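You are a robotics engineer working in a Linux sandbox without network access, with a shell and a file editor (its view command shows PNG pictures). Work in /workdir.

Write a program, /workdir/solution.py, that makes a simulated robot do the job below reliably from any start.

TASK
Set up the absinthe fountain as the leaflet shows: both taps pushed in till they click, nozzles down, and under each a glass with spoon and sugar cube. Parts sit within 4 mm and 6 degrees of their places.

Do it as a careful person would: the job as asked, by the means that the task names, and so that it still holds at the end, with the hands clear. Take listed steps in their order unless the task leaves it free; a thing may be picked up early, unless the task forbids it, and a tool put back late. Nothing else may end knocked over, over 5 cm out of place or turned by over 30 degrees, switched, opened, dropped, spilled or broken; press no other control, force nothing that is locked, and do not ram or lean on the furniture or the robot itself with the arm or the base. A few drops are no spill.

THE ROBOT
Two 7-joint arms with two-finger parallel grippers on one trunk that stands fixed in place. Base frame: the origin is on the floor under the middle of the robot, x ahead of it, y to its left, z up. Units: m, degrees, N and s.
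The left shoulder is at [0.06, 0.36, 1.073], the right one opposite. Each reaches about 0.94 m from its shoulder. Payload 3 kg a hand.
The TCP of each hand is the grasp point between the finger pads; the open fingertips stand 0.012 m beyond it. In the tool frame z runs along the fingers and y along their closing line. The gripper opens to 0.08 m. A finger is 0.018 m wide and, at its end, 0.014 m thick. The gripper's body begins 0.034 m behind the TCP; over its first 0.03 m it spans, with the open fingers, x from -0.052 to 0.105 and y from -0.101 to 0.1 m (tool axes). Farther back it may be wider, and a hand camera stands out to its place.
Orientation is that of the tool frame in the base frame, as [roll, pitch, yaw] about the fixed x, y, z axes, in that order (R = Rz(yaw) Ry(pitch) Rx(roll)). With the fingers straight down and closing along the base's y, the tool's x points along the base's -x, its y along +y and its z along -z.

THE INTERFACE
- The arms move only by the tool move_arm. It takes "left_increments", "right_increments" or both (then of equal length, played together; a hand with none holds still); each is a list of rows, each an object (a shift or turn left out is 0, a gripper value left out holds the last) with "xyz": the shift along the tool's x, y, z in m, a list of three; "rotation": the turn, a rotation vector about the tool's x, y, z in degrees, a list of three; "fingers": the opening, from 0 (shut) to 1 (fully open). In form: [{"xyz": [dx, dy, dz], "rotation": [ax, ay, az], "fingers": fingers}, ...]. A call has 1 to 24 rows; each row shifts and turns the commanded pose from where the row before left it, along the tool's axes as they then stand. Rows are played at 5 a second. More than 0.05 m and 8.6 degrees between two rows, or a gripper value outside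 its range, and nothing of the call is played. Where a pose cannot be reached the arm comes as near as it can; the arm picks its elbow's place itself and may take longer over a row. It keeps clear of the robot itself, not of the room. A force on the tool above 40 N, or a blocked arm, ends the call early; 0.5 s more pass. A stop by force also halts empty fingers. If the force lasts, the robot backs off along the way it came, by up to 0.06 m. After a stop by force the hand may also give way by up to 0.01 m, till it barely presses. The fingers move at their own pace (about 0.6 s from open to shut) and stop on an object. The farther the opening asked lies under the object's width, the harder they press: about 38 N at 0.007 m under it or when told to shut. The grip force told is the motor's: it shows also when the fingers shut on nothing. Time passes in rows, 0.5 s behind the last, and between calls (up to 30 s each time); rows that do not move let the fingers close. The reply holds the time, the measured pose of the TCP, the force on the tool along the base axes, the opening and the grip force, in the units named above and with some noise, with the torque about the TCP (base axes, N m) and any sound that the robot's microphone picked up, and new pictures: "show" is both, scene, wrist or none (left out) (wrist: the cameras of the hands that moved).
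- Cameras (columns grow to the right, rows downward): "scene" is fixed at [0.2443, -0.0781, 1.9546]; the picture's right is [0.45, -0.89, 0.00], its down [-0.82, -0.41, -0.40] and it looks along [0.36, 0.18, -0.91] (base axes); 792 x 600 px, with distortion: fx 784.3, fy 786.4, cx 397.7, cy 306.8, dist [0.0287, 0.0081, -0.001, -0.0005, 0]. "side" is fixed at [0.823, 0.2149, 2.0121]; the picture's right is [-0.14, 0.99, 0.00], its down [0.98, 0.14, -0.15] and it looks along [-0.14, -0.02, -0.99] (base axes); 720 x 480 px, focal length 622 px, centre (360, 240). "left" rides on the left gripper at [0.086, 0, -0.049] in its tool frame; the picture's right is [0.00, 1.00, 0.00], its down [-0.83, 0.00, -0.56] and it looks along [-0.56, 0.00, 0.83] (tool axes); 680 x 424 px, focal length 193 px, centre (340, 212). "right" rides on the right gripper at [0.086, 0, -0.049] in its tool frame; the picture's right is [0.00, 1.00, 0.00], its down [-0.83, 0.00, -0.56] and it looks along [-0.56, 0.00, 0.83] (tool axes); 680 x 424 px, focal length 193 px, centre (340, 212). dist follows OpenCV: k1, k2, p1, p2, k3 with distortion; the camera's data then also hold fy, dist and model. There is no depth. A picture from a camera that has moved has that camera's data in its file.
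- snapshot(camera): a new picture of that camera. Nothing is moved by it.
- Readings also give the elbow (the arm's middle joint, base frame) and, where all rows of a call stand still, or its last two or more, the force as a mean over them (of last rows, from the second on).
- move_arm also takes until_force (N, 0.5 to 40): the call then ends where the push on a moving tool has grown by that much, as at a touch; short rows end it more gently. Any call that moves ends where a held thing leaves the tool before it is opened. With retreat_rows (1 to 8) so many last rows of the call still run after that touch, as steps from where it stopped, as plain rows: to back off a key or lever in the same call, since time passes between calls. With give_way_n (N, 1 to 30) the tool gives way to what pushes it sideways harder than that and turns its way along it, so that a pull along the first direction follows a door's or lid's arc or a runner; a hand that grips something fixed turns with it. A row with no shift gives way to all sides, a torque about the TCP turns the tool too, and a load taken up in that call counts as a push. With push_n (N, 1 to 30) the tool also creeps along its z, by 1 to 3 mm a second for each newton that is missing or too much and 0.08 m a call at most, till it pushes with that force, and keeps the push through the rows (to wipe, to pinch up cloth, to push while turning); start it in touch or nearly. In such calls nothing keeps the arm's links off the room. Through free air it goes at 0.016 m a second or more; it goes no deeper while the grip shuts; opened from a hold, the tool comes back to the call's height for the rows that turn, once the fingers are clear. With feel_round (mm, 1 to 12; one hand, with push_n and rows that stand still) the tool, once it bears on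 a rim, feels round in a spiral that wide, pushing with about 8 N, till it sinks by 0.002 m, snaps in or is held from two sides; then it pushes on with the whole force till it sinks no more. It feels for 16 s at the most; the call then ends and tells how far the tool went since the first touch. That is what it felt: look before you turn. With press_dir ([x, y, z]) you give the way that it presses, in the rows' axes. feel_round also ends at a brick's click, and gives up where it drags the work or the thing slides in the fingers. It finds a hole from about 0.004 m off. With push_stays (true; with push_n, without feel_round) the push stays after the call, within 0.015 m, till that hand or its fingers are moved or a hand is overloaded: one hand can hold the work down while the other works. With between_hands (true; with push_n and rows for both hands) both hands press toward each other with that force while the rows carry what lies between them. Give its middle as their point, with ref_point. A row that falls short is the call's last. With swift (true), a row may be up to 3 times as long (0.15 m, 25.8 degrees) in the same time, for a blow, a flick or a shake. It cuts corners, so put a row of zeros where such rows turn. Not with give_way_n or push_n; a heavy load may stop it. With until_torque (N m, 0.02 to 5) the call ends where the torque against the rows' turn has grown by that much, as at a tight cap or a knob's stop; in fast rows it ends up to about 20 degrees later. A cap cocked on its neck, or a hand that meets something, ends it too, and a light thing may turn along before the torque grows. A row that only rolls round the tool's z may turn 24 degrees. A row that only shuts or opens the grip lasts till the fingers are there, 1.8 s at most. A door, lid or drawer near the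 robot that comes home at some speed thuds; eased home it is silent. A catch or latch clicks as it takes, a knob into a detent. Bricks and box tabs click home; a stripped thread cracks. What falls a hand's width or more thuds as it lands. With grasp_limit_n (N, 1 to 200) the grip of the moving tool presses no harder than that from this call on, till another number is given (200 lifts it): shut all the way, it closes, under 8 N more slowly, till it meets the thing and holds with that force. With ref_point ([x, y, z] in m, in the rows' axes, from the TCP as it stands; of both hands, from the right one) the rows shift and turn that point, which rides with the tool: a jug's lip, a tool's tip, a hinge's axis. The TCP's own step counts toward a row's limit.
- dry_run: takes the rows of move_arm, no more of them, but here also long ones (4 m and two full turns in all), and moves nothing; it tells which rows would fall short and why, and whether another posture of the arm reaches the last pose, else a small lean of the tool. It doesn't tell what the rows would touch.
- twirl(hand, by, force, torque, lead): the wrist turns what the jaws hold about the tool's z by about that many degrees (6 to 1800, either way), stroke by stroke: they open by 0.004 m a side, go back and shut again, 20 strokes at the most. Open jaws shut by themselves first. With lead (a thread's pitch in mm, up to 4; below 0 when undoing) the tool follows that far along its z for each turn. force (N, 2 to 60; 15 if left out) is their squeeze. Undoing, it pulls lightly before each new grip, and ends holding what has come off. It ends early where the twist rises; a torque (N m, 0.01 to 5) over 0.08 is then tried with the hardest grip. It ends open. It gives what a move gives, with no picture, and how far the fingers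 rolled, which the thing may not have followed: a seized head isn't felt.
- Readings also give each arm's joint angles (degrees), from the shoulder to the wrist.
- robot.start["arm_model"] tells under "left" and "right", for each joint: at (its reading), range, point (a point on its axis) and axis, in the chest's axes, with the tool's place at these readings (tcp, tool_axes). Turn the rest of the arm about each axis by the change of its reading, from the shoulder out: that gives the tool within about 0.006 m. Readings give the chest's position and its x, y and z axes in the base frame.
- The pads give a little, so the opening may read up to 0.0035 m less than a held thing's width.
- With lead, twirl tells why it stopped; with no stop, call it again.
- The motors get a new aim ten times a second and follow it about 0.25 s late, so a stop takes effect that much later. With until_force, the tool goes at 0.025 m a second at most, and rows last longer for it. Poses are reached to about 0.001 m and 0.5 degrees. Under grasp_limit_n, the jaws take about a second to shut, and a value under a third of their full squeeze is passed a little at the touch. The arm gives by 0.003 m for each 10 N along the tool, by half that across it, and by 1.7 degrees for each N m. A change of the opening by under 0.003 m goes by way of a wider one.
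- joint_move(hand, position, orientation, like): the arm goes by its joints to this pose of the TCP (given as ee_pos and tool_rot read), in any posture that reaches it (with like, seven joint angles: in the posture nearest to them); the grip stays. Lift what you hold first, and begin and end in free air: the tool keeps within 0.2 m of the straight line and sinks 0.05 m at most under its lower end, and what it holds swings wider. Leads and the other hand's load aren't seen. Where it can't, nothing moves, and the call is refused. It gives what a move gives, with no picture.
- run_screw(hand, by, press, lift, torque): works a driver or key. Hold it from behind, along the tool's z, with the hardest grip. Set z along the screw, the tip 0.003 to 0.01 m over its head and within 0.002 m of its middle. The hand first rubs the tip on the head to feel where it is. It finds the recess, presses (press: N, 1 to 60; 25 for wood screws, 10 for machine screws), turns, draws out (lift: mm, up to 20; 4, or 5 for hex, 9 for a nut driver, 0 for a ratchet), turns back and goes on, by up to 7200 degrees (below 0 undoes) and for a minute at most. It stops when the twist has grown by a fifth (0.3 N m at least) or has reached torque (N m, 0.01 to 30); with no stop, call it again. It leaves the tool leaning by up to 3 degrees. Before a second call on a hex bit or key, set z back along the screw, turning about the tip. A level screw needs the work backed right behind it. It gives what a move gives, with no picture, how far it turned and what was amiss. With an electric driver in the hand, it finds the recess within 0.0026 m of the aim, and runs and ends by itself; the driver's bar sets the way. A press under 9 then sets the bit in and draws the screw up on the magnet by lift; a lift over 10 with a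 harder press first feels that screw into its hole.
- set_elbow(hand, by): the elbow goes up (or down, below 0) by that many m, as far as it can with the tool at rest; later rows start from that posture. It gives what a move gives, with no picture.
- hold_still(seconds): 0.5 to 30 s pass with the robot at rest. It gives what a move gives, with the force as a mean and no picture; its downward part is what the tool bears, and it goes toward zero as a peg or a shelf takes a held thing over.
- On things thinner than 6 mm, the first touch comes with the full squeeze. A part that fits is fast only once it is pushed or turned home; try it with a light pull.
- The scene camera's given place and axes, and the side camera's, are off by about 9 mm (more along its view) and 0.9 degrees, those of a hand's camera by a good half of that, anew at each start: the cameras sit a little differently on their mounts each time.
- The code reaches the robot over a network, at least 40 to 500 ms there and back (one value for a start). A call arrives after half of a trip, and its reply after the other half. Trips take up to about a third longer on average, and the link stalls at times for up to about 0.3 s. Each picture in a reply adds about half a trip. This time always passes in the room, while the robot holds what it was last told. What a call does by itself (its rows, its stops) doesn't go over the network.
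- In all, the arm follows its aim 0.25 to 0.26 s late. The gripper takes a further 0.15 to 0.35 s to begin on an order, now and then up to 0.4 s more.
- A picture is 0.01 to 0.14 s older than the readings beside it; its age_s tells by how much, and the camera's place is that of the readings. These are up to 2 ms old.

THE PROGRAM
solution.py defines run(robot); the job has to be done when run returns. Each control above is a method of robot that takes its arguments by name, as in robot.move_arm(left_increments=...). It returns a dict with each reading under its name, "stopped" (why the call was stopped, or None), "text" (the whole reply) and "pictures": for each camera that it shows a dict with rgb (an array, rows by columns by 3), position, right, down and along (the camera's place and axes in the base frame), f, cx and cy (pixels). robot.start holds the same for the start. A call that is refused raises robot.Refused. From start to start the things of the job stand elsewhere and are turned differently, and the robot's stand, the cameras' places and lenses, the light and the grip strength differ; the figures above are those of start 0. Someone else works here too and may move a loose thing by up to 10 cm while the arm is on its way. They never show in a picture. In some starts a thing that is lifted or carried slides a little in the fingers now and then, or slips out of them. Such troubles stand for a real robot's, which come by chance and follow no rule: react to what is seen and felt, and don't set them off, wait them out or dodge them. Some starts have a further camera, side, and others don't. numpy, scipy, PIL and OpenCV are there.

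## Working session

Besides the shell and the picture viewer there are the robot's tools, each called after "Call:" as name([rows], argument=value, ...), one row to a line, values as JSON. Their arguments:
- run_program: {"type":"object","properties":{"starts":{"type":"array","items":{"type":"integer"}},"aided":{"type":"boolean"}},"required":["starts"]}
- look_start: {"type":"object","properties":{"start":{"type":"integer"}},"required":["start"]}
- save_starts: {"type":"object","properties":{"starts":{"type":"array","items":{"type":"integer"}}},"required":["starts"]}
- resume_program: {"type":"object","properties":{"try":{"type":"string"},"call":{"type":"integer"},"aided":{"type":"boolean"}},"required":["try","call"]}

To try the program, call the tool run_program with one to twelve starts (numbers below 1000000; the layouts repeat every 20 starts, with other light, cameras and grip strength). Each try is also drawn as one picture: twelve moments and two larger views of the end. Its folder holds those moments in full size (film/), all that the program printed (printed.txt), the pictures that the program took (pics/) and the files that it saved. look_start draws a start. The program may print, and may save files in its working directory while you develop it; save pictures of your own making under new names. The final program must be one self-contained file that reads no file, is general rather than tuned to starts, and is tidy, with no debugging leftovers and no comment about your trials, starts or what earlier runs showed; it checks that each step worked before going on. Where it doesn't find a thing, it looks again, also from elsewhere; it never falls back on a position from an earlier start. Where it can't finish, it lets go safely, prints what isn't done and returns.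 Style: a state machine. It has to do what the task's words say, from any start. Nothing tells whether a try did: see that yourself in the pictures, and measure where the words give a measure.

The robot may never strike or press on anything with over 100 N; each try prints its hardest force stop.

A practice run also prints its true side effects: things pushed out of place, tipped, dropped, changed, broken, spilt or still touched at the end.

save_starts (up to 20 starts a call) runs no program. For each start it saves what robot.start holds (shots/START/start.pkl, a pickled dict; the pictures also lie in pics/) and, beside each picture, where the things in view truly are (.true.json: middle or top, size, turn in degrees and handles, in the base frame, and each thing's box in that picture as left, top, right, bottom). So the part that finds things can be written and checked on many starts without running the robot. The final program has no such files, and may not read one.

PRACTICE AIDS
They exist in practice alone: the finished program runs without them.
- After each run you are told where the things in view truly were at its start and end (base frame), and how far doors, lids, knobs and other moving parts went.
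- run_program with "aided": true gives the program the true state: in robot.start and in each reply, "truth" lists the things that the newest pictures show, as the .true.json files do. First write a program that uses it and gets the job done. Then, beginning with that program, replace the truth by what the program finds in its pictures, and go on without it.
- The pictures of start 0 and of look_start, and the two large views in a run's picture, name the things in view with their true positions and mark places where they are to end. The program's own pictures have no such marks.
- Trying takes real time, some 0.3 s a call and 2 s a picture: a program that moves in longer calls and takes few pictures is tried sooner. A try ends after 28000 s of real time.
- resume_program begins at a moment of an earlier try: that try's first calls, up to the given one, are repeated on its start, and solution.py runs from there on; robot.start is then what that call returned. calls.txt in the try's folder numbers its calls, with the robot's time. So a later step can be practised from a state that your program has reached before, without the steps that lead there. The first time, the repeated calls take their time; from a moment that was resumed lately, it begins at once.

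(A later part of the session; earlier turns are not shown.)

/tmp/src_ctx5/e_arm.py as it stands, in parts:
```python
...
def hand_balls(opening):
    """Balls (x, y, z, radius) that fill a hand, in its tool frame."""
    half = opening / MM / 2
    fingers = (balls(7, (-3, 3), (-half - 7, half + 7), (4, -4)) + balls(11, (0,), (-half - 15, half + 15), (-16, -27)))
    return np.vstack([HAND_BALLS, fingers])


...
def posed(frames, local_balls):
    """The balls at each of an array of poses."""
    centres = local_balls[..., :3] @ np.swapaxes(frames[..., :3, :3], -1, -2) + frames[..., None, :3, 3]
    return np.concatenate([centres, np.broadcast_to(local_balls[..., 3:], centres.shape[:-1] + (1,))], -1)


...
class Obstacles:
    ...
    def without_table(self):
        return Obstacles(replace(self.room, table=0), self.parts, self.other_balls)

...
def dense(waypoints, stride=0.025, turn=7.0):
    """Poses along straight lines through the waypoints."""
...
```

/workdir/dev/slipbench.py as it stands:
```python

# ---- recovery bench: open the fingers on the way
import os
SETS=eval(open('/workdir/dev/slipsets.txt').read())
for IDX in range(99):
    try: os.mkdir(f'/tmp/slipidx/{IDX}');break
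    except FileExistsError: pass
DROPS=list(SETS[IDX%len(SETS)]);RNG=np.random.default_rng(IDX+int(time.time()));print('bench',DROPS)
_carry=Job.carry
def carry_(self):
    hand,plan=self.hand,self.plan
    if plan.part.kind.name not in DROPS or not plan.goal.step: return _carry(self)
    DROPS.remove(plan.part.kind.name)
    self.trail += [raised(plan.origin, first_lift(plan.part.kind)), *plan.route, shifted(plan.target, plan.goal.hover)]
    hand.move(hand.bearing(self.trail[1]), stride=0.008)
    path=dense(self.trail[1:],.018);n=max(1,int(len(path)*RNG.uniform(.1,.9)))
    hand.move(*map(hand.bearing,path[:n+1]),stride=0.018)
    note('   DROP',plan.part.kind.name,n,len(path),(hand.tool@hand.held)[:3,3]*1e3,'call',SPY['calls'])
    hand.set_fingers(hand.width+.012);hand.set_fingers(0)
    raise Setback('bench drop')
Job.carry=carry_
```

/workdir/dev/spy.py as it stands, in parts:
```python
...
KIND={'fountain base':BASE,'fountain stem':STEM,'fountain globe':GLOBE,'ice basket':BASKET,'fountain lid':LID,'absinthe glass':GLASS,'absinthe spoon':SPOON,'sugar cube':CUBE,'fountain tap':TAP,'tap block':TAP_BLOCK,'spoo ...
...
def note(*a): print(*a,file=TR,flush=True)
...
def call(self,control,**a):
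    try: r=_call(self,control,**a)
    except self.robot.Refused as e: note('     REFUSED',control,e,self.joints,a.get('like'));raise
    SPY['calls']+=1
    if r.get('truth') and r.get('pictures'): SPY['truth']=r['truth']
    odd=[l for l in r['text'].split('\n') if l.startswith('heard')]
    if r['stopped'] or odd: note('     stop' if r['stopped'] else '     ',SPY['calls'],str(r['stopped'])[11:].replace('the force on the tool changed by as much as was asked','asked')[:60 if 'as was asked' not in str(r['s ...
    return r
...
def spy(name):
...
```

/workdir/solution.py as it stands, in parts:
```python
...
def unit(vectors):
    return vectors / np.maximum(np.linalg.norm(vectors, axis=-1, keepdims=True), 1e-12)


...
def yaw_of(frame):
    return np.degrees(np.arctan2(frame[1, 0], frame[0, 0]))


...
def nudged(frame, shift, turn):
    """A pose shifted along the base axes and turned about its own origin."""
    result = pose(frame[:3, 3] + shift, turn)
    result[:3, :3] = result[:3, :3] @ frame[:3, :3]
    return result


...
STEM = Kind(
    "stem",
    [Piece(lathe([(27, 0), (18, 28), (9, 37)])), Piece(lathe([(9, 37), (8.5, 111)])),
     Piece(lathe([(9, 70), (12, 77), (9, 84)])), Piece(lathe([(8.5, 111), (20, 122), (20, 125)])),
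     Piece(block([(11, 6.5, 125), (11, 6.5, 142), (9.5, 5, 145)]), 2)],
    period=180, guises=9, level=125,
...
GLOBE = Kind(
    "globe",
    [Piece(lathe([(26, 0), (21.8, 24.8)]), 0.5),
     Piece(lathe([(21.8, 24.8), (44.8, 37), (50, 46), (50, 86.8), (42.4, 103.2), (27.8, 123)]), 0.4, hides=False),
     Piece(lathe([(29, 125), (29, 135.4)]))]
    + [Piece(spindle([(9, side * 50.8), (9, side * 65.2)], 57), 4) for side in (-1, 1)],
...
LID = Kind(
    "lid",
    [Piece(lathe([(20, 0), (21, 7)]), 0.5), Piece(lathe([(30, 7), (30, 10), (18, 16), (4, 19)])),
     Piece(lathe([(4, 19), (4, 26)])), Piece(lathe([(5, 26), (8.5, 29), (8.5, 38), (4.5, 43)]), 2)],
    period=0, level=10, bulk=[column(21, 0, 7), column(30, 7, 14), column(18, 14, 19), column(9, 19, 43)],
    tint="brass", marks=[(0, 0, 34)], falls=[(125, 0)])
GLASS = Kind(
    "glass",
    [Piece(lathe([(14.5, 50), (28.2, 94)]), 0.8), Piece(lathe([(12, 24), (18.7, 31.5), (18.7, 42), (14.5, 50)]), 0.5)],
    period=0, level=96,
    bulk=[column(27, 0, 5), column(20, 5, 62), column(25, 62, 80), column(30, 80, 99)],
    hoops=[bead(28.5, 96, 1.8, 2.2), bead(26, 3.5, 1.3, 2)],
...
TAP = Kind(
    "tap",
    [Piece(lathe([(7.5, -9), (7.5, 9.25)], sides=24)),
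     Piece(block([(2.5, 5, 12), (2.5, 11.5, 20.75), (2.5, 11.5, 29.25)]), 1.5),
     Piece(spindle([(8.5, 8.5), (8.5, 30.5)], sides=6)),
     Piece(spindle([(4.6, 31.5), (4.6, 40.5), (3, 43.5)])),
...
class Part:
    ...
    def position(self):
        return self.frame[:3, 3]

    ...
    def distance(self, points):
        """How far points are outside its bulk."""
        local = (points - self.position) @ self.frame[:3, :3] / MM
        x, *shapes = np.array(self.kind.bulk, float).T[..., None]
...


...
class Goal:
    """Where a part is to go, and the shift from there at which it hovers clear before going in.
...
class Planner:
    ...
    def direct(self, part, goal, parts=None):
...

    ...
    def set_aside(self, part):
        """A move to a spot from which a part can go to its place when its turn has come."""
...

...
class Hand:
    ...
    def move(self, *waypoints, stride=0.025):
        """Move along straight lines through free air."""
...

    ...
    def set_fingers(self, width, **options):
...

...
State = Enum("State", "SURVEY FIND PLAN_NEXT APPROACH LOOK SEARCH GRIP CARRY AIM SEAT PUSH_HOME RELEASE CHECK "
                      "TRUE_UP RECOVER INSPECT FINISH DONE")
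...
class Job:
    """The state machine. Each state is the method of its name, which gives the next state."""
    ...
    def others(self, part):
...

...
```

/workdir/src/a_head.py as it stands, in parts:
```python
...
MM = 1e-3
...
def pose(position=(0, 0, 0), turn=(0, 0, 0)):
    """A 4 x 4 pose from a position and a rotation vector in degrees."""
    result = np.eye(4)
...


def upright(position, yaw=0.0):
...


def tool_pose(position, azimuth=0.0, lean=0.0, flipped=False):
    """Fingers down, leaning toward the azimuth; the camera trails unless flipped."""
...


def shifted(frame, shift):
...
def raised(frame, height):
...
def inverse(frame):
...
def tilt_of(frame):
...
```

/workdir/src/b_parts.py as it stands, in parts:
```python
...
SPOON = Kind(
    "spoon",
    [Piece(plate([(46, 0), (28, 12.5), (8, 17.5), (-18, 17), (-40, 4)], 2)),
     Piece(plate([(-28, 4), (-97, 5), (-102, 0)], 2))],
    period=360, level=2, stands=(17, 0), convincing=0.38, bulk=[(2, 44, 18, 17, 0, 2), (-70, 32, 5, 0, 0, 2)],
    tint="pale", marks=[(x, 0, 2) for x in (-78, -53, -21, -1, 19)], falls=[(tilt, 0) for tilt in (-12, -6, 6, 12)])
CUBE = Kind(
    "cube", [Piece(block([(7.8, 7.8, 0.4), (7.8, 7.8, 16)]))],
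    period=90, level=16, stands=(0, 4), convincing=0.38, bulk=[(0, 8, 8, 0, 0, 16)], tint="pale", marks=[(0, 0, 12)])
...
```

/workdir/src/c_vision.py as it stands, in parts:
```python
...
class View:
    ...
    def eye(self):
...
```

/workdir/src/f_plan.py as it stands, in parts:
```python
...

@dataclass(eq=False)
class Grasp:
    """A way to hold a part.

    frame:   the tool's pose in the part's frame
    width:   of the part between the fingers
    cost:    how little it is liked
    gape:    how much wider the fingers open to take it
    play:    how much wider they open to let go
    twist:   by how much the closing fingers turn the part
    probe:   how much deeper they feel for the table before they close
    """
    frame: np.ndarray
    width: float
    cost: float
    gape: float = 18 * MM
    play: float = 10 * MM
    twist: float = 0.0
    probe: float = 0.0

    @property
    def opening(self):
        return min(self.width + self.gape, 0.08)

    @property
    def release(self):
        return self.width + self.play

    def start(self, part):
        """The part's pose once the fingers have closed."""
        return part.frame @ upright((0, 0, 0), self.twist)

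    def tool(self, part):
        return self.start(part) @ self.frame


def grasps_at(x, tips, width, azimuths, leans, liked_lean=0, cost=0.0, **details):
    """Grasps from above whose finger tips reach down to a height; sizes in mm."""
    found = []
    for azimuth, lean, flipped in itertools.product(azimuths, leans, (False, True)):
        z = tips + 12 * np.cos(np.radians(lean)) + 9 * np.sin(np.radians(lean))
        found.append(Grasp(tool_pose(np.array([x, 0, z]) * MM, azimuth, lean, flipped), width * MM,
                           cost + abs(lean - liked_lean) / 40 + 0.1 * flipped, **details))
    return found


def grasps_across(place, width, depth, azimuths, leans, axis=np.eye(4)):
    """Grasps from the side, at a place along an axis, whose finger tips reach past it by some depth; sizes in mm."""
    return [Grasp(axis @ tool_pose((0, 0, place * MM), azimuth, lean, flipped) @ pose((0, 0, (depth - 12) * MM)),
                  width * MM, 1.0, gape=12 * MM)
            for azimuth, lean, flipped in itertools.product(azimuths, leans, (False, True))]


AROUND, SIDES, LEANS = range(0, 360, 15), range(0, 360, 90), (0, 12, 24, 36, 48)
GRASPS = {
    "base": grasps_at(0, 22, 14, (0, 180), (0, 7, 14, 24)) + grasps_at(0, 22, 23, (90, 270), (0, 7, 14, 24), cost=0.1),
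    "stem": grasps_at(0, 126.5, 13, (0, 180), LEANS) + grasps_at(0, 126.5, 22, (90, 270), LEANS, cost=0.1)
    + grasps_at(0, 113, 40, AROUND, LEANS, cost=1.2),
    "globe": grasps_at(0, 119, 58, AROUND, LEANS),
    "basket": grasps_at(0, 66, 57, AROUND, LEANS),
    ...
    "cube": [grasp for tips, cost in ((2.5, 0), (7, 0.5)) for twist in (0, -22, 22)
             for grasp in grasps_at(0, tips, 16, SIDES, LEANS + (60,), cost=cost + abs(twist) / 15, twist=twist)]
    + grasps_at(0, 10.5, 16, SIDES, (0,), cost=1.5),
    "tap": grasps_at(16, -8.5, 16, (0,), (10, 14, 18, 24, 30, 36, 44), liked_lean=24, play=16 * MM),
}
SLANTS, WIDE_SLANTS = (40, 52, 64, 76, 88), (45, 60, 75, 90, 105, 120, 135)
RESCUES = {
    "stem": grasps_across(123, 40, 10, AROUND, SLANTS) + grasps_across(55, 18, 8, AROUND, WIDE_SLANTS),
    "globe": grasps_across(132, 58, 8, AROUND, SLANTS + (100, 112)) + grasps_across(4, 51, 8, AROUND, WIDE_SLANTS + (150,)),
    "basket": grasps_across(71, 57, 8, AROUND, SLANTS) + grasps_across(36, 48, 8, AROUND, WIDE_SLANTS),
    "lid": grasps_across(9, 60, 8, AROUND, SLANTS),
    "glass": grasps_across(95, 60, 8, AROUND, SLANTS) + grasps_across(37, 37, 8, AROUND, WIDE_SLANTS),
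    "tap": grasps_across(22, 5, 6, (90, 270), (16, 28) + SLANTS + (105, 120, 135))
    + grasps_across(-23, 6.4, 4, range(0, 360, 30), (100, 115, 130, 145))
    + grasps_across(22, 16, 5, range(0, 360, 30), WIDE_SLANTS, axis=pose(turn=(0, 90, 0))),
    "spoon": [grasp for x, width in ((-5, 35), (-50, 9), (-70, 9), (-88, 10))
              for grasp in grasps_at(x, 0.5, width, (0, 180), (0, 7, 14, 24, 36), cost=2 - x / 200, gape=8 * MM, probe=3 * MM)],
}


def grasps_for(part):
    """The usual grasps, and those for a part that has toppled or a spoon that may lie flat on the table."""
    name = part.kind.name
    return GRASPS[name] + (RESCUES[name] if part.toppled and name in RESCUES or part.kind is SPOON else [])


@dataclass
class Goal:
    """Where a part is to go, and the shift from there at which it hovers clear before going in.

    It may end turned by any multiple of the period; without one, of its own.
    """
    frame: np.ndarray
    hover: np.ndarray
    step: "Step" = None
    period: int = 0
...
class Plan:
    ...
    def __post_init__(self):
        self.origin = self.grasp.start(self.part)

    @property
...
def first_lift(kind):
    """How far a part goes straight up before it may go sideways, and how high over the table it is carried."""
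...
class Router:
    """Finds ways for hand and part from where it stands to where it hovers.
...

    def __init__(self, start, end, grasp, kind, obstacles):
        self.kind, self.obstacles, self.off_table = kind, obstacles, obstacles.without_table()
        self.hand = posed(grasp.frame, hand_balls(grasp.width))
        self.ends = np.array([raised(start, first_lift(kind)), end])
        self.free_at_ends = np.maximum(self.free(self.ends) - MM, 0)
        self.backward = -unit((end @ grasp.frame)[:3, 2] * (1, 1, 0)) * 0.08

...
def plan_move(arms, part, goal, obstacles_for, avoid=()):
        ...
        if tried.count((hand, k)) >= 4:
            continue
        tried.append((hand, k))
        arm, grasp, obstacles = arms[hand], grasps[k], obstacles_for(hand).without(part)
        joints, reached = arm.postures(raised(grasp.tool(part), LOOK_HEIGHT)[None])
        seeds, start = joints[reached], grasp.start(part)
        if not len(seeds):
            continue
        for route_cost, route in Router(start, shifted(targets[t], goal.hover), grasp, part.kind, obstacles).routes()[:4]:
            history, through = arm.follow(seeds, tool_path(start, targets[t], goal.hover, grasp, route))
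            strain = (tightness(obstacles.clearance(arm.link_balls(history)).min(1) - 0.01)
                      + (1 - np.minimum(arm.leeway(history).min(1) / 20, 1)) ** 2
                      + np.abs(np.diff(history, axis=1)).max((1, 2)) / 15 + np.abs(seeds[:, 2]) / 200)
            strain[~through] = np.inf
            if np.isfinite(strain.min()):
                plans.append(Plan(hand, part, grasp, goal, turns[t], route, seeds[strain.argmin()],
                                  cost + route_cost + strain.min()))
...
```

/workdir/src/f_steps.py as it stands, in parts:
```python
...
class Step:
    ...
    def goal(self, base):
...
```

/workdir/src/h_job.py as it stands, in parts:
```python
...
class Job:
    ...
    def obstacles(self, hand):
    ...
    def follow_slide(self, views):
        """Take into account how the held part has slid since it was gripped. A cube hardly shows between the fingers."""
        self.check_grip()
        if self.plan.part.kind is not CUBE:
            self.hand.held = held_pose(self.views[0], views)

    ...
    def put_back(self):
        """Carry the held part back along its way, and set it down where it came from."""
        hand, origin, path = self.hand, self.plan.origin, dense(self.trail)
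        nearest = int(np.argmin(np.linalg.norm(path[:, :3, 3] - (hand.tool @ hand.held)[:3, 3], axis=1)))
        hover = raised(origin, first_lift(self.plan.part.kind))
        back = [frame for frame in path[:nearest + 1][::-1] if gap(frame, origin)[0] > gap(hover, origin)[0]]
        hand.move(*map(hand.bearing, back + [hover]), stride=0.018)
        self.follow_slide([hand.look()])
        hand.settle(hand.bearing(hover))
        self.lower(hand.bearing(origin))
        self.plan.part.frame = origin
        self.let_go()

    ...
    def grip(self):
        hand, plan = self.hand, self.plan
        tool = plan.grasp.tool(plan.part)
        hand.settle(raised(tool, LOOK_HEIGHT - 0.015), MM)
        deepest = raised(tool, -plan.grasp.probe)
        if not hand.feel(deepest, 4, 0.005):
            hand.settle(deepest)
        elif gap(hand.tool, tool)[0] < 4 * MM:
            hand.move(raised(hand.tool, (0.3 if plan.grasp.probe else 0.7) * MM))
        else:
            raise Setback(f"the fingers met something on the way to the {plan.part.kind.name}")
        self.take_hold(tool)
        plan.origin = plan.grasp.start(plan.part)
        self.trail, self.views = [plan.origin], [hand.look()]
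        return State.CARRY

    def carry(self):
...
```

View /tmp/a.png

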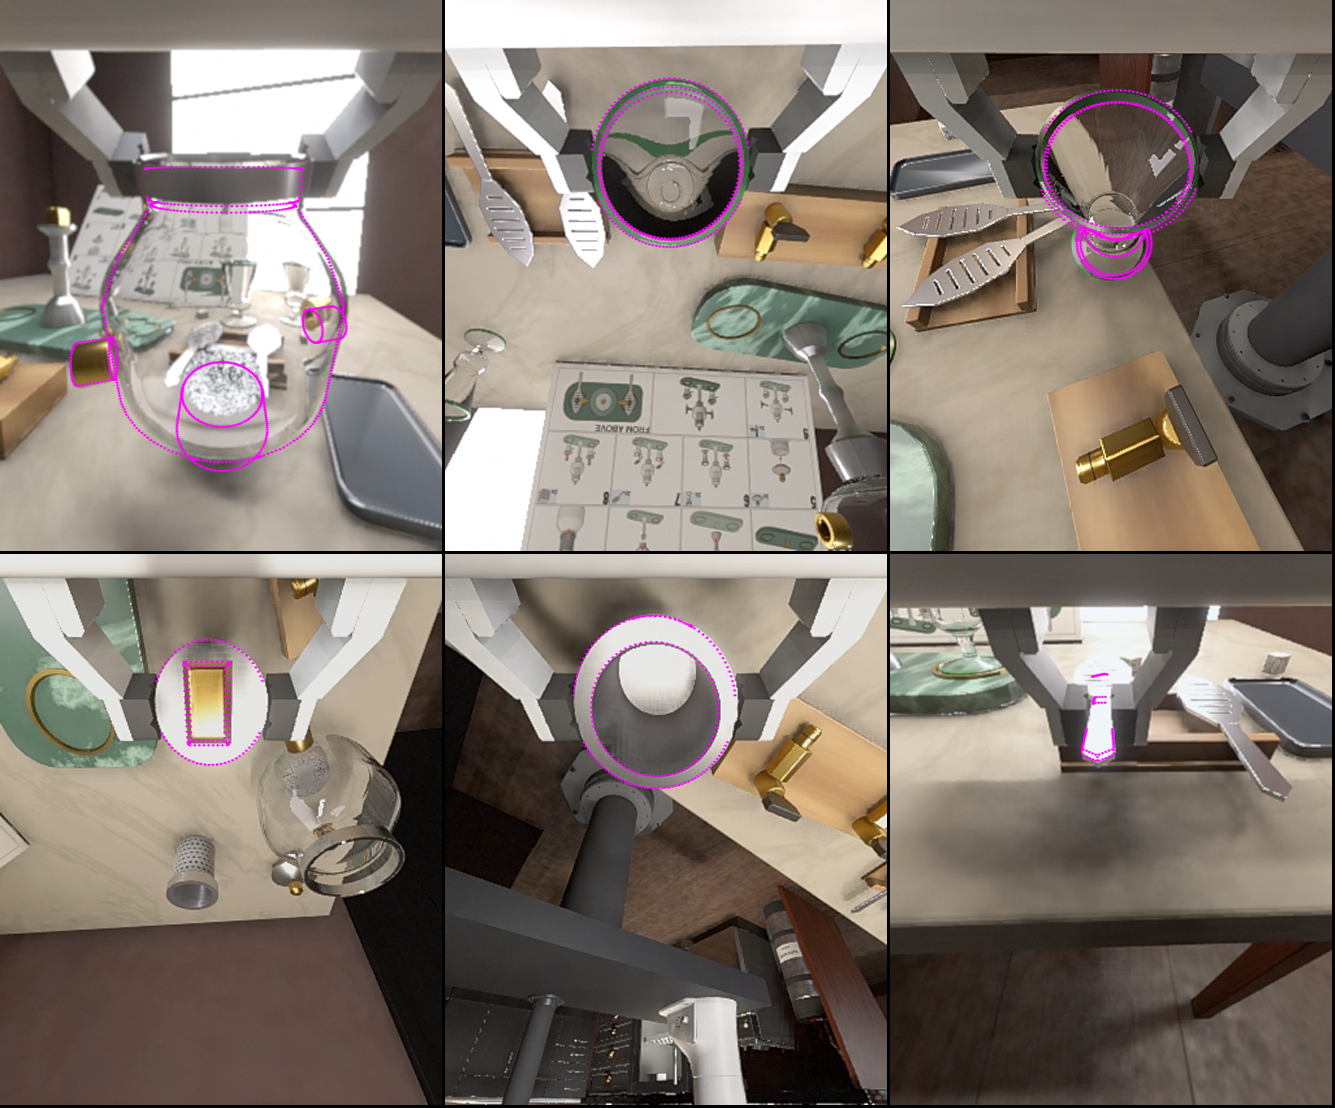

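```bash
cd /workdir; export OMP_NUM_THREADS=1 OPENBLAS_NUM_THREADS=1
python - <<'E'
p='src/f_plan.py';s=open(p).read()
def rep(a,b,n=1):
    global s
    assert s.count(a)>=1,a
    s=s.replace(a,b)
old=s[s.index("@dataclass(eq=False)\nclass Grasp:"):s.index("def grasps_at(")]
new='''@dataclass(eq=False)
class Grasp:
    """A way to hold a part.

    frame:   the tool's pose in the frame of the held part
    width:   of the part between the fingers
    cost:    how little it is liked
    gape:    how much wider the fingers open to take it
    play:    how much wider they open to let go
    change:  how the part turns as the fingers close on it, or swings between them as it is lifted
    probe:   how much deeper they feel for the table before they close
    """
    frame: np.ndarray
    width: float
    cost: float
    gape: float = 18 * MM
    play: float = 10 * MM
    change: np.ndarray = field(default_factory=pose)
    probe: float = 0.0

    @property
    def opening(self):
        return min(self.width + self.gape, 0.08)

    @property
    def release(self):
        return self.width + self.play

    @property
    def swings(self):
        return tilt_of(self.change) > 1

    def start(self, part):
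        """The pose that the held part has with the tool where it grips."""
        return part.frame @ self.change

    def tool(self, part):
        return self.start(part) @ self.frame

    def lifted(self, part):
        """The part's pose once it has gone straight up."""
        before, after = (carry(frame, part.kind.corners)[:, 2].min() for frame in (part.frame, self.start(part)))
        return raised(self.start(part), before - after + first_lift(part.kind))


'''
rep(old,new)
old=s[s.index("def grasps_across("):s.index("AROUND, SIDES, LEANS")]
new='''def grasps_across(place, width, depth, azimuths, leans, axis=np.eye(4), droop=0, cost=1.0):
    """Grasps from the side, at a place along an axis, whose finger tips reach past it by some depth; sizes in mm.

    A part that is held far from its middle swings down about the closing line by the droop.
    """
    found = []
    for azimuth, lean, flipped in itertools.product(azimuths, leans, (False, True)):
        gripping, carrying = (axis @ tool_pose((0, 0, place * MM), azimuth, angle, flipped) @ pose((0, 0, (depth - 12) * MM))
                              for angle in (lean, lean - droop))
        found.append(Grasp(carrying, width * MM, cost, gape=12 * MM, change=gripping @ inverse(carrying)))
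    return found


'''
rep(old,new)
rep("cost=cost + abs(twist) / 15, twist=twist)]","cost=cost + abs(twist) / 15,\n                                    change=upright((0, 0, 0), twist))]")
old=s[s.index("SLANTS, WIDE_SLANTS ="):s.index("@dataclass\nclass Goal:")]
new='''SLANTS, WIDE_SLANTS = (40, 52, 64, 76, 88), (45, 60, 75, 90, 105, 120, 135)
RESCUES = {
    "stem": grasps_across(55, 18, 8, AROUND, WIDE_SLANTS, cost=2),
    "basket": grasps_across(71, 57, 8, AROUND, SLANTS) + grasps_across(36, 48, 8, AROUND, WIDE_SLANTS),
    "lid": grasps_across(9, 60, 8, AROUND, SLANTS),
    "glass": grasps_across(37, 37, 8, AROUND, WIDE_SLANTS, cost=2),
    "tap": grasps_across(22, 5, 6, (90, 270), (16, 28) + SLANTS + (105, 120, 135))
    + grasps_across(-23, 6.4, 4, range(0, 360, 30), (100, 115, 130, 145))
    + grasps_across(22, 16, 5, range(0, 360, 30), WIDE_SLANTS, axis=pose(turn=(0, 90, 0))),
    "spoon": [grasp for x, width, cost in ((-70, 9, 2), (-50, 9, 2.2), (-88, 10, 2.4), (-5, 35, 3.5))
              for grasp in grasps_at(x, 0.5, width, (0, 180), (0, 7, 14, 24, 36), cost=cost, gape=8 * MM, probe=3 * MM)],
}
RIMS = {"stem": (123, 40), "globe": (132, 58), "glass": (95, 60)}      # height and width by which a heavy part is picked up
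HANGING_TILT = 22                                                      # at which the pads then stop its swing


@cache
def hanging_grasps(name, tilt):
    return grasps_across(*RIMS[name], 8, AROUND, range(16, 125, 12), droop=tilt - HANGING_TILT)


def grasps_for(part):
    """The usual grasps, or also those for a part that has toppled or a spoon that may lie flat on the table."""
    name = part.kind.name
    if part.toppled and name in RIMS:
        return hanging_grasps(name, 5 * round(tilt_of(part.frame) / 5)) + RESCUES.get(name, [])
    return GRASPS[name] + RESCUES.get(name, []) * (part.toppled or part.kind is SPOON)


'''
rep(old,new)
rep("        self.origin = self.grasp.start(self.part)\n","        self.origin, self.lifted = self.grasp.start(self.part), self.grasp.lifted(self.part)\n")
rep('''    def __init__(self, start, end, grasp, kind, obstacles):
        self.kind, self.obstacles, self.off_table = kind, obstacles, obstacles.without_table()
        self.hand = posed(grasp.frame, hand_balls(grasp.width))
        self.ends = np.array([raised(start, first_lift(kind)), end])
''','''    def __init__(self, part, grasp, end, obstacles):
        self.kind, self.obstacles, self.off_table = part.kind, obstacles, obstacles.without_table()
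        self.hand = posed(grasp.frame, hand_balls(grasp.width))
        self.ends = np.array([grasp.lifted(part), end])
''')
rep("Router(start, shifted(targets[t], goal.hover), grasp, part.kind, obstacles)","Router(part, grasp, shifted(targets[t], goal.hover), obstacles)")
open(p,'w').write(s)

p='src/h_job.py';s=open(p).read()
rep('''        plan.origin = plan.grasp.start(plan.part)
''','''        plan.origin, plan.lifted = plan.grasp.start(plan.part), plan.grasp.lifted(plan.part)
''')
rep("self.trail += [raised(plan.origin, first_lift(plan.part.kind)), *plan.route,","self.trail += [plan.lifted, *plan.route,")
rep('''        hand, origin, path = self.hand, self.plan.origin, dense(self.trail)
''','''        hand, origin, hover, path = self.hand, self.plan.origin, self.plan.lifted, dense(self.trail)
''')
rep('''        hover = raised(origin, first_lift(self.plan.part.kind))
''','')
rep("        if self.plan.part.kind is not CUBE:\n","        if self.plan.part.kind is not CUBE and not self.plan.grasp.swings:\n")
open(p,'w').write(s)
E
sed -i 's/raised(plan.origin, first_lift(plan.part.kind))/plan.lifted/' dev/slipbench.py
grep -n "twist" src/*.py dev/plantest.py; (timeout 500 python dev/rescuetest.py 0 8 glass stem > /tmp/r1.txt 2>&1 &); timeout 500 python dev/rescuetest.py 0 8 globe basket lid 2>&1 | cut -c1-250; cat /tmp/r1.txt | cut -c1-250
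```

```text
src/f_plan.py:81:    "cube": [grasp for tips, cost in ((2.5, 0), (7, 0.5)) for twist in (0, -22, 22)
src/f_plan.py:82:             for grasp in grasps_at(0, tips, 16, SIDES, LEANS + (60,), cost=cost + abs(twist) / 15,
src/f_plan.py:83:                                    change=upright((0, 0, 0), twist))]
dev/plantest.py:8:    return f"{n}{at}:{p.hand[0].upper()}{180-tilt_of(t):.0f}({az(t):.0f}>{az(u):.0f}){p.cost:.1f}"+('TW' if p.grasp.twist else '')+('MK' if p.makeshift else '')
Traceback (most recent call last):
  File "/workdir/dev/rescuetest.py", line 31, in <module>
    for seed in range(int(sys.argv[1]),int(sys.argv[2])): trial(seed,name)
                                                          ~~~~~^^^^^^^^^^^
  File "/workdir/dev/rescuetest.py", line 27, in trial
    out.append(desc(p));p.part.frame=p.goal.frame if p.goal.step else p.target
               ~~~~^^^
  File "<string>", line 8, in desc
AttributeError: 'Grasp' object has no attribute 'twist'
Traceback (most recent call last):
  File "/workdir/dev/rescuetest.py", line 31, in <module>
    for seed in range(int(sys.argv[1]),int(sys.argv[2])): trial(seed,name)
                                                          ~~~~~^^^^^^^^^^^
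  File "/workdir/dev/rescuetest.py", line 27, in trial
    out.append(desc(p));p.part.frame=p.goal.frame if p.goal.step else p.target
               ~~~~^^^
  File "<string>", line 8, in desc
AttributeError: 'Grasp' object has no attribute 'twist'
```

```bash
cd /workdir; export OMP_NUM_THREADS=1 OPENBLAS_NUM_THREADS=1; sed -i "s/('TW' if p.grasp.twist else '')/('SW' if p.grasp.swings else 'TW' if abs(yaw_of(p.grasp.change))>1 else '')/" dev/plantest.py
(timeout 560 python dev/rescuetest.py 0 8 glass stem > /tmp/r1.txt 2>&1 &); timeout 560 python dev/rescuetest.py 0 8 globe basket lid 2>&1 | cut -c1-250; cat /tmp/r1.txt | cut -c1-250
```

```text
0 globe [62. 72.] [0.76 0.45] yaw-31 ~glo@0.73,0.01:L4(-33>-35)3.4SWMK glob:L0(175>-140)1.7 t9
1 globe [ 62. 126.] [0.55 0.31] yaw152 ~glo@0.73,-0.11:L46(-40>-45)3.9SWMK glob:L12(-30>-30)2.0 t19
2 globe [62. 54.] [0.7  0.42] yaw54 ~glo@0.55,-0.08:L22(-131>-126)3.3SWMK glob:L0(-81>-111)2.0 t9
3 globe [62. 73.] [0.85 0.49] yaw113 ~glo@0.58,0.31:L25(-80>-86)2.9SWMK glob:L0(-26>-116)2.2 t8
4 globe [62. 64.] [0.68 0.37] yaw138 ~glo@0.61,-0.10:L46(-58>-46)3.4SWMK glob:L0(-91>-31)2.1 t14
5 globe [ 62. 115.] [0.78 0.29] yaw138 ~glo@0.58,-0.09:L22(-46>-45)3.3SWMK glob:L0(-90>-75)1.7 t19
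6 globe [62. 60.] [0.79 0.37] yaw-8 ~glo@0.67,0.16:L14(-8>-6)2.9SWMK glob:L12(-81>-51)2.2 t7
7 globe [ 62. 103.] [0.82 0.49] yaw-35 ~glo@0.55,-0.15:L18(-31>-21)3.7SWMK glob:L0(-81>-66)2.0 t11
Traceback (most recent call last):
  File "/workdir/dev/rescuetest.py", line 31, in <module>
    for seed in range(int(sys.argv[1]),int(sys.argv[2])): trial(seed,name)
                                                          ~~~~~^^^^^^^^^^^
  File "/workdir/dev/rescuetest.py", line 25, in trial
    p=pl.next_move()
  File "<string>", line 1655, in next_move
  File "<string>", line 1588, in set_aside
  File "<string>", line 1560, in staged
  File "<string>", line 1510, in awkwardness
  File "<string>", line 1510, in <genexpr>
  File "<string>", line 1306, in pick_costs
  File "<string>", line 1225, in grasps_for
TypeError: can't multiply sequence by non-int of type 'numpy.bool'
0 glass [88  0] [ 0.84 -0.01] yaw-31 ~gla@0.58,-0.14:R23(145>-4)5.0MK ~gla@0.55,0.04:L72(180>175)2.8SWMK rgla:R36(45>55)2.1 lgla:L36(-80>-80)2.7 t16
1 glass [88  0] [ 0.78 -0.1 ] yaw-166 ~gla@0.61,-0.02:R24(-166>-165)2.6SWMK rgla:R36(75>75)1.8 t7
2 glass [88  0] [0.68 0.32] yaw-98 ~gla@0.58,-0.08:L15(82>-0)4.8MK ~gla@0.70,0.01:L72(180>-171)2.7SWMK rgla:L36(54>54)1.7 t24
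3 glass [88  0] [ 0.84 -0.03] yaw113 ~gla@0.73,0.01:L28(-74>-101)3.6SWMK rgla:R36(79>79)1.7 t6
4 glass [88  0] [ 0.72 -0.29] yaw40 ~gla@0.64,0.02:R12(40>29)2.8SWMK rgla:R36(54>59)1.9 lgla:L36(-61>-61)2.9 t13
5 glass [88  0] [ 0.96 -0.18] yaw84 FAIL!! pickinf t0
6 glass [88  0] [ 0.89 -0.3 ] yaw-8 ~gla@0.55,-0.14:R17(172>-0)4.9MK ~gla@0.58,0.22:L72(180>-171)3.2SWMK rgla:R36(67>69)1.8 lgla:L36(-81>-81)2.0 t16
7 glass [88  0] [0.83 0.03] yaw-75 ~gla@0.58,-0.18:L28(99>99)4.5SWMK rgla:L36(24>54)2.3 t7
```

```bash
cd /workdir; export OMP_NUM_THREADS=1 OPENBLAS_NUM_THREADS=1
python - <<'E'
p='src/f_plan.py';s=open(p).read()
def rep(a,b,n=1):
    global s
    assert s.count(a)>=1,a
    s=s.replace(a,b)
rep('''    return GRASPS[name] + RESCUES.get(name, []) * (part.toppled or part.kind is SPOON)
''','''    return GRASPS[name] + (RESCUES.get(name, []) if part.toppled or part.kind is SPOON else [])
''')
rep('''        found.append(Grasp(carrying, width * MM, cost, gape=12 * MM, change=gripping @ inverse(carrying)))
''','''        found.append(Grasp(carrying, width * MM, cost + abs(lean - droop) / 60 * bool(droop), gape=12 * MM,
                           change=gripping @ inverse(carrying)))
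''')
open(p,'w').write(s)
E
cat /tmp/r1.txt | tail -8 | cut -c1-250
(timeout 560 python dev/rescuetest.py 0 8 glass > /tmp/r1.txt 2>&1 &); timeout 560 python dev/rescuetest.py 0 8 basket lid 2>&1 | cut -c1-250; cat /tmp/r1.txt | cut -c1-250
```

```text
1 glass [88  0] [ 0.78 -0.1 ] yaw-166 ~gla@0.61,-0.02:R24(-166>-165)2.6SWMK rgla:R36(75>75)1.8 t7
2 glass [88  0] [0.68 0.32] yaw-98 ~gla@0.58,-0.08:L15(82>-0)4.8MK ~gla@0.70,0.01:L72(180>-171)2.7SWMK rgla:L36(54>54)1.7 t24
3 glass [88  0] [ 0.84 -0.03] yaw113 ~gla@0.73,0.01:L28(-74>-101)3.6SWMK rgla:R36(79>79)1.7 t6
4 glass [88  0] [ 0.72 -0.29] yaw40 ~gla@0.64,0.02:R12(40>29)2.8SWMK rgla:R36(54>59)1.9 lgla:L36(-61>-61)2.9 t13
5 glass [88  0] [ 0.96 -0.18] yaw84 FAIL!! pickinf t0
6 glass [88  0] [ 0.89 -0.3 ] yaw-8 ~gla@0.55,-0.14:R17(172>-0)4.9MK ~gla@0.58,0.22:L72(180>-171)3.2SWMK rgla:R36(67>69)1.8 lgla:L36(-81>-81)2.0 t16
7 glass [88  0] [0.83 0.03] yaw-75 ~gla@0.58,-0.18:L28(99>99)4.5SWMK rgla:L36(24>54)2.3 t7
0 stem [ 93. 115.] [0.89 0.56] yaw-31 ~glo@0.73,0.01:L0(-81>-50)1.7 ~ste@0.58,-0.14:L27(-38>174)6.3MK ~ste@0.55,0.04:L77(158>175)2.9SWMK stem:L0(25>-5)1.8 t23
0 basket [86  0] [0.63 0.36] yaw-31 ~bas@0.55,0.04:L10(149>-140)4.3MK bask:L0(-110>-110)2.2 t28
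1 basket [86  0] [0.56 0.42] yaw152 ~bas@0.64,-0.02:L10(-28>-135)3.9MK bask:L12(-15>-15)2.3 t39
2 basket [86  0] [0.67 0.52] yaw54 ~bas@0.70,0.01:L22(-126>-156)3.6MK bask:L0(-36>-36)2.1 t16
3 basket [86  0] [0.86 0.35] yaw-174 ~bas@0.58,0.31:L26(13>34)3.4MK bask:L0(-56>-56)1.8 t30
4 basket [86  0] [0.65 0.4 ] yaw81 ~bas@0.58,0.02:L38(81>59)3.7 bask:L0(-1>-1)1.8 t12
5 basket [86  0] [0.7  0.32] yaw138 ~bas@0.58,-0.09:L50(138>45)4.0 bask:L0(165>165)2.2 t23
6 basket [86  0] [0.66 0.24] yaw119 ~bas@0.67,0.01:L62(119>54)2.9 bask:L12(-21>-21)2.2 t8
7 basket [86  0] [0.67 0.35] yaw-175 ~bas@0.58,-0.18:L18(9>54)3.9MK bask:L0(-111>-111)2.3 t9
0 lid [125   0] [0.74 0.6 ] yaw-31 lid:L40(-31>-65)5.5MK t2
1 lid [125   0] [0.71 0.46] yaw152 lid:L40(152>15)7.0MK t3
2 lid [125   0] [0.68 0.35] yaw-98 ~cub@0.55,-0.08:L12(-27>-6)4.1TW FAIL!! pickinf t7
3 lid [125   0] [0.99 0.57] yaw113 FAIL!! pickinf t0
4 lid [125   0] [0.74 0.4 ] yaw81 lid:L51(75>59)4.3MK t2
5 lid [125   0] [0.78 0.35] yaw138 lid:L51(143>15)4.4MK t4
6 lid [125   0] [0.8  0.42] yaw119 lid:L40(118>-66)5.8MK t2
7 lid [125   0] [0.66 0.49] yaw16 lid:L51(10>-66)5.0MK t2
0 glass [88  0] [ 0.84 -0.01] yaw-31 ~gla@0.58,-0.14:R23(145>-4)5.0MK ~gla@0.55,0.04:L24(-0>-5)3.0SWMK rgla:R36(45>55)2.1 lgla:L36(-80>-80)2.7 t25
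1 glass [88  0] [ 0.78 -0.1 ] yaw-166 ~gla@0.61,-0.02:R24(-166>-165)2.7SWMK rgla:R36(75>75)1.8 t11
2 glass [88  0] [0.68 0.32] yaw-98 ~gla@0.58,-0.08:L15(82>-0)4.8MK ~gla@0.70,0.01:L24(-0>-6)3.1SWMK rgla:L36(54>54)1.7 t37
3 glass [88  0] [ 0.84 -0.03] yaw113 ~gla@0.73,0.01:L28(-74>-101)3.6SWMK rgla:R36(79>79)1.7 t8
4 glass [88  0] [ 0.72 -0.29] yaw40 ~gla@0.64,0.02:R12(40>29)2.9SWMK rgla:R36(54>59)1.9 lgla:L36(-61>-61)2.9 t19
5 glass [88  0] [ 0.96 -0.18] yaw84 FAIL!! pickinf t0
6 glass [88  0] [ 0.89 -0.3 ] yaw-8 ~gla@0.55,-0.14:R17(172>-0)4.9MK ~gla@0.58,0.22:L24(-0>9)3.4SWMK rgla:R36(67>69)1.8 lgla:L36(-81>-81)2.0 t25
7 glass [88  0] [0.83 0.03] yaw-75 ~gla@0.58,-0.18:L28(99>99)5.2SWMK rgla:L36(24>54)2.3 t10
1 stem [93. 92.] [0.72 0.36] yaw152 ~ste@0.61,0.10:L19(-28>-75)3.1SWMK stem:L0(-75>-
2 stem [93. 34.] [0.61 0.45] yaw54 ~ste@0.55,0.13:L16(-123>3)5.4MK ~ste@0.70,0.01:R77(140>174)2.9SWMK ~cub@0.55,-0.14:L0(175>174)2.1 stem:L0(-51>-6)1.6 t51
3 stem [ 93. 125.] [0.73 0.45] yaw113 ~cub@0.55,-0.17:L12(-172>-176)2.6 ~glo@0.58,0.31:L0(-17>49)2.0 ~ste@0.73,0.01:L30(-72>-86)3.1SWMK stem:L0(-41>4)1.6 t133
```

```bash
cd /workdir; cat > dev/rightbench.py <<'E'

# ---- righting bench: topple a part in the open, then find and right it
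import os
for IDX in range(99):
    try: os.mkdir(f'/tmp/slipidx/{IDX}');break
    except FileExistsError: pass
SETS=eval(open('/workdir/dev/rightsets.txt').read());RNG=np.random.default_rng(IDX+int(time.time()))
def drop_plan(self):
    self.dropping=False
    if not hasattr(self,'todo'):
        self.todo=[];self.lostcause=[]
        for n in SETS[IDX%len(SETS)]: self.todo.append([p for p in self.parts if p.kind.name==n and p not in self.todo][0])
    if self.sought: return State.SEARCH
    self.moves+=1
    if self.moves>30: return State.FINISH
    for part in self.parts:
        if part not in self.lostcause and (part.toppled or part.kind is SPOON and part.position[2]<self.room.table+.01):
            plan=self.planner.set_aside(part)
            if plan: self.plan=plan;note('   grasp',plan.grasp.width*1e3,plan.grasp.frame[:3,3]*1e3,'tilt %.0f'%tilt_of(part.frame),plan.grasp.swings);return State.APPROACH
            note('   NOPLAN',part.kind.name,part.position*1e3,tilt_of(part.frame));self.lostcause.append(part)
    while self.todo:
        part=self.todo.pop(0);others=self.others(part);room=self.room
        pts=np.array([(x,y,room.table+.02) for x in np.arange(room.front+.12,.8,.03) for y in np.arange(room.right+.14,room.wall-.15,.03)])
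        free=np.min([o.distance(pts) for o in others],axis=0)-.1*np.linalg.norm(pts[:,:2]-part.position[:2],axis=1)
        for k in np.argsort(-free)[:12:2]:
            fr=upright((*pts[k,:2],room.table),yaw_of(part.frame)+RNG.uniform(-40,40))
            if part.kind is TAP: fr=raised(fr,.03)
            plan=self.planner.direct(part,Goal(fr,np.array([0,0,.03])))
            if plan: self.plan=plan;self.dropping=True;return State.APPROACH
    return State.FINISH
_aim=Job.aim
def drop(self):
    if not self.dropping: return _aim(self)
    hand,part=self.hand,self.plan.part
    sign=1 if (hand.tool@pose(turn=(0,10,0)))[2,2]>hand.tool[2,2] else -1
    if 180-tilt_of(hand.tool)>10: sign=-sign
    ang={SPOON:0,TAP:0,LID:65,GLASS:45,STEM:45}.get(part.kind,38)
    try:
        if part.kind in(GLASS,STEM,GLOBE): hand.move(hand.tool@pose(turn=(sign*ang,0,0))@pose((0,0,0)) if False else raised(hand.tool,.02))
        if ang: hand.move(hand.tool@pose(turn=(0,sign*ang,0)) if part.kind not in(GLASS,STEM,GLOBE) else nudged(hand.tool,0,35*unit(hand.tool[:3,0]*(1,1,0))*RNG.choice((-1,1))))
    except Setback: pass
    note('   DROP',part.kind.name,(hand.tool@hand.held)[:3,3]*1e3)
    hand.load=None;hand.set_fingers(.08);hand.call('hold_still',seconds=2)
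    part.frame=upright(np.r_[(hand.tool@hand.held)[:2,3],self.room.table])
    hand.move(raised(hand.tool,.05));self.sought.append(part)
    return State.PLAN_NEXT
Job.plan_next=drop_plan;Job.aim=drop
spy('plan_next')
_search=Job.search
def search_(self):
    p=self.sought[0];r=_search(self)
    T=[t for t in SPY['truth'] if KIND.get(t['name']) is p.kind]
    if T:
        c=carry(p.frame,p.kind.middle);t=min(T,key=lambda t:np.linalg.norm(c-t['centre']))
        note('   FOUND',p.kind.name,r.name,'tilt %.0f'%tilt_of(p.frame),'true',t['tilt'],(c-t['centre'])*1e3)
    if r is State.FINISH: self.parts.remove(p);self.sought.clear();return State.PLAN_NEXT
    return r
Job.search=search_
E
cat > dev/rightsets.txt <<'E'
[('spoon','tap','glass','stem','lid'),('tap','spoon','globe','glass','tap'),('spoon','tap','basket','spoon','tap')]
E
rm -rf /tmp/slipidx; mkdir /tmp/slipidx; cat src/*.py dev/spy.py dev/rightbench.py > solution.py; python -c "import ast;ast.parse(open('/workdir/solution.py').read())"
```

```text
(no output)
```

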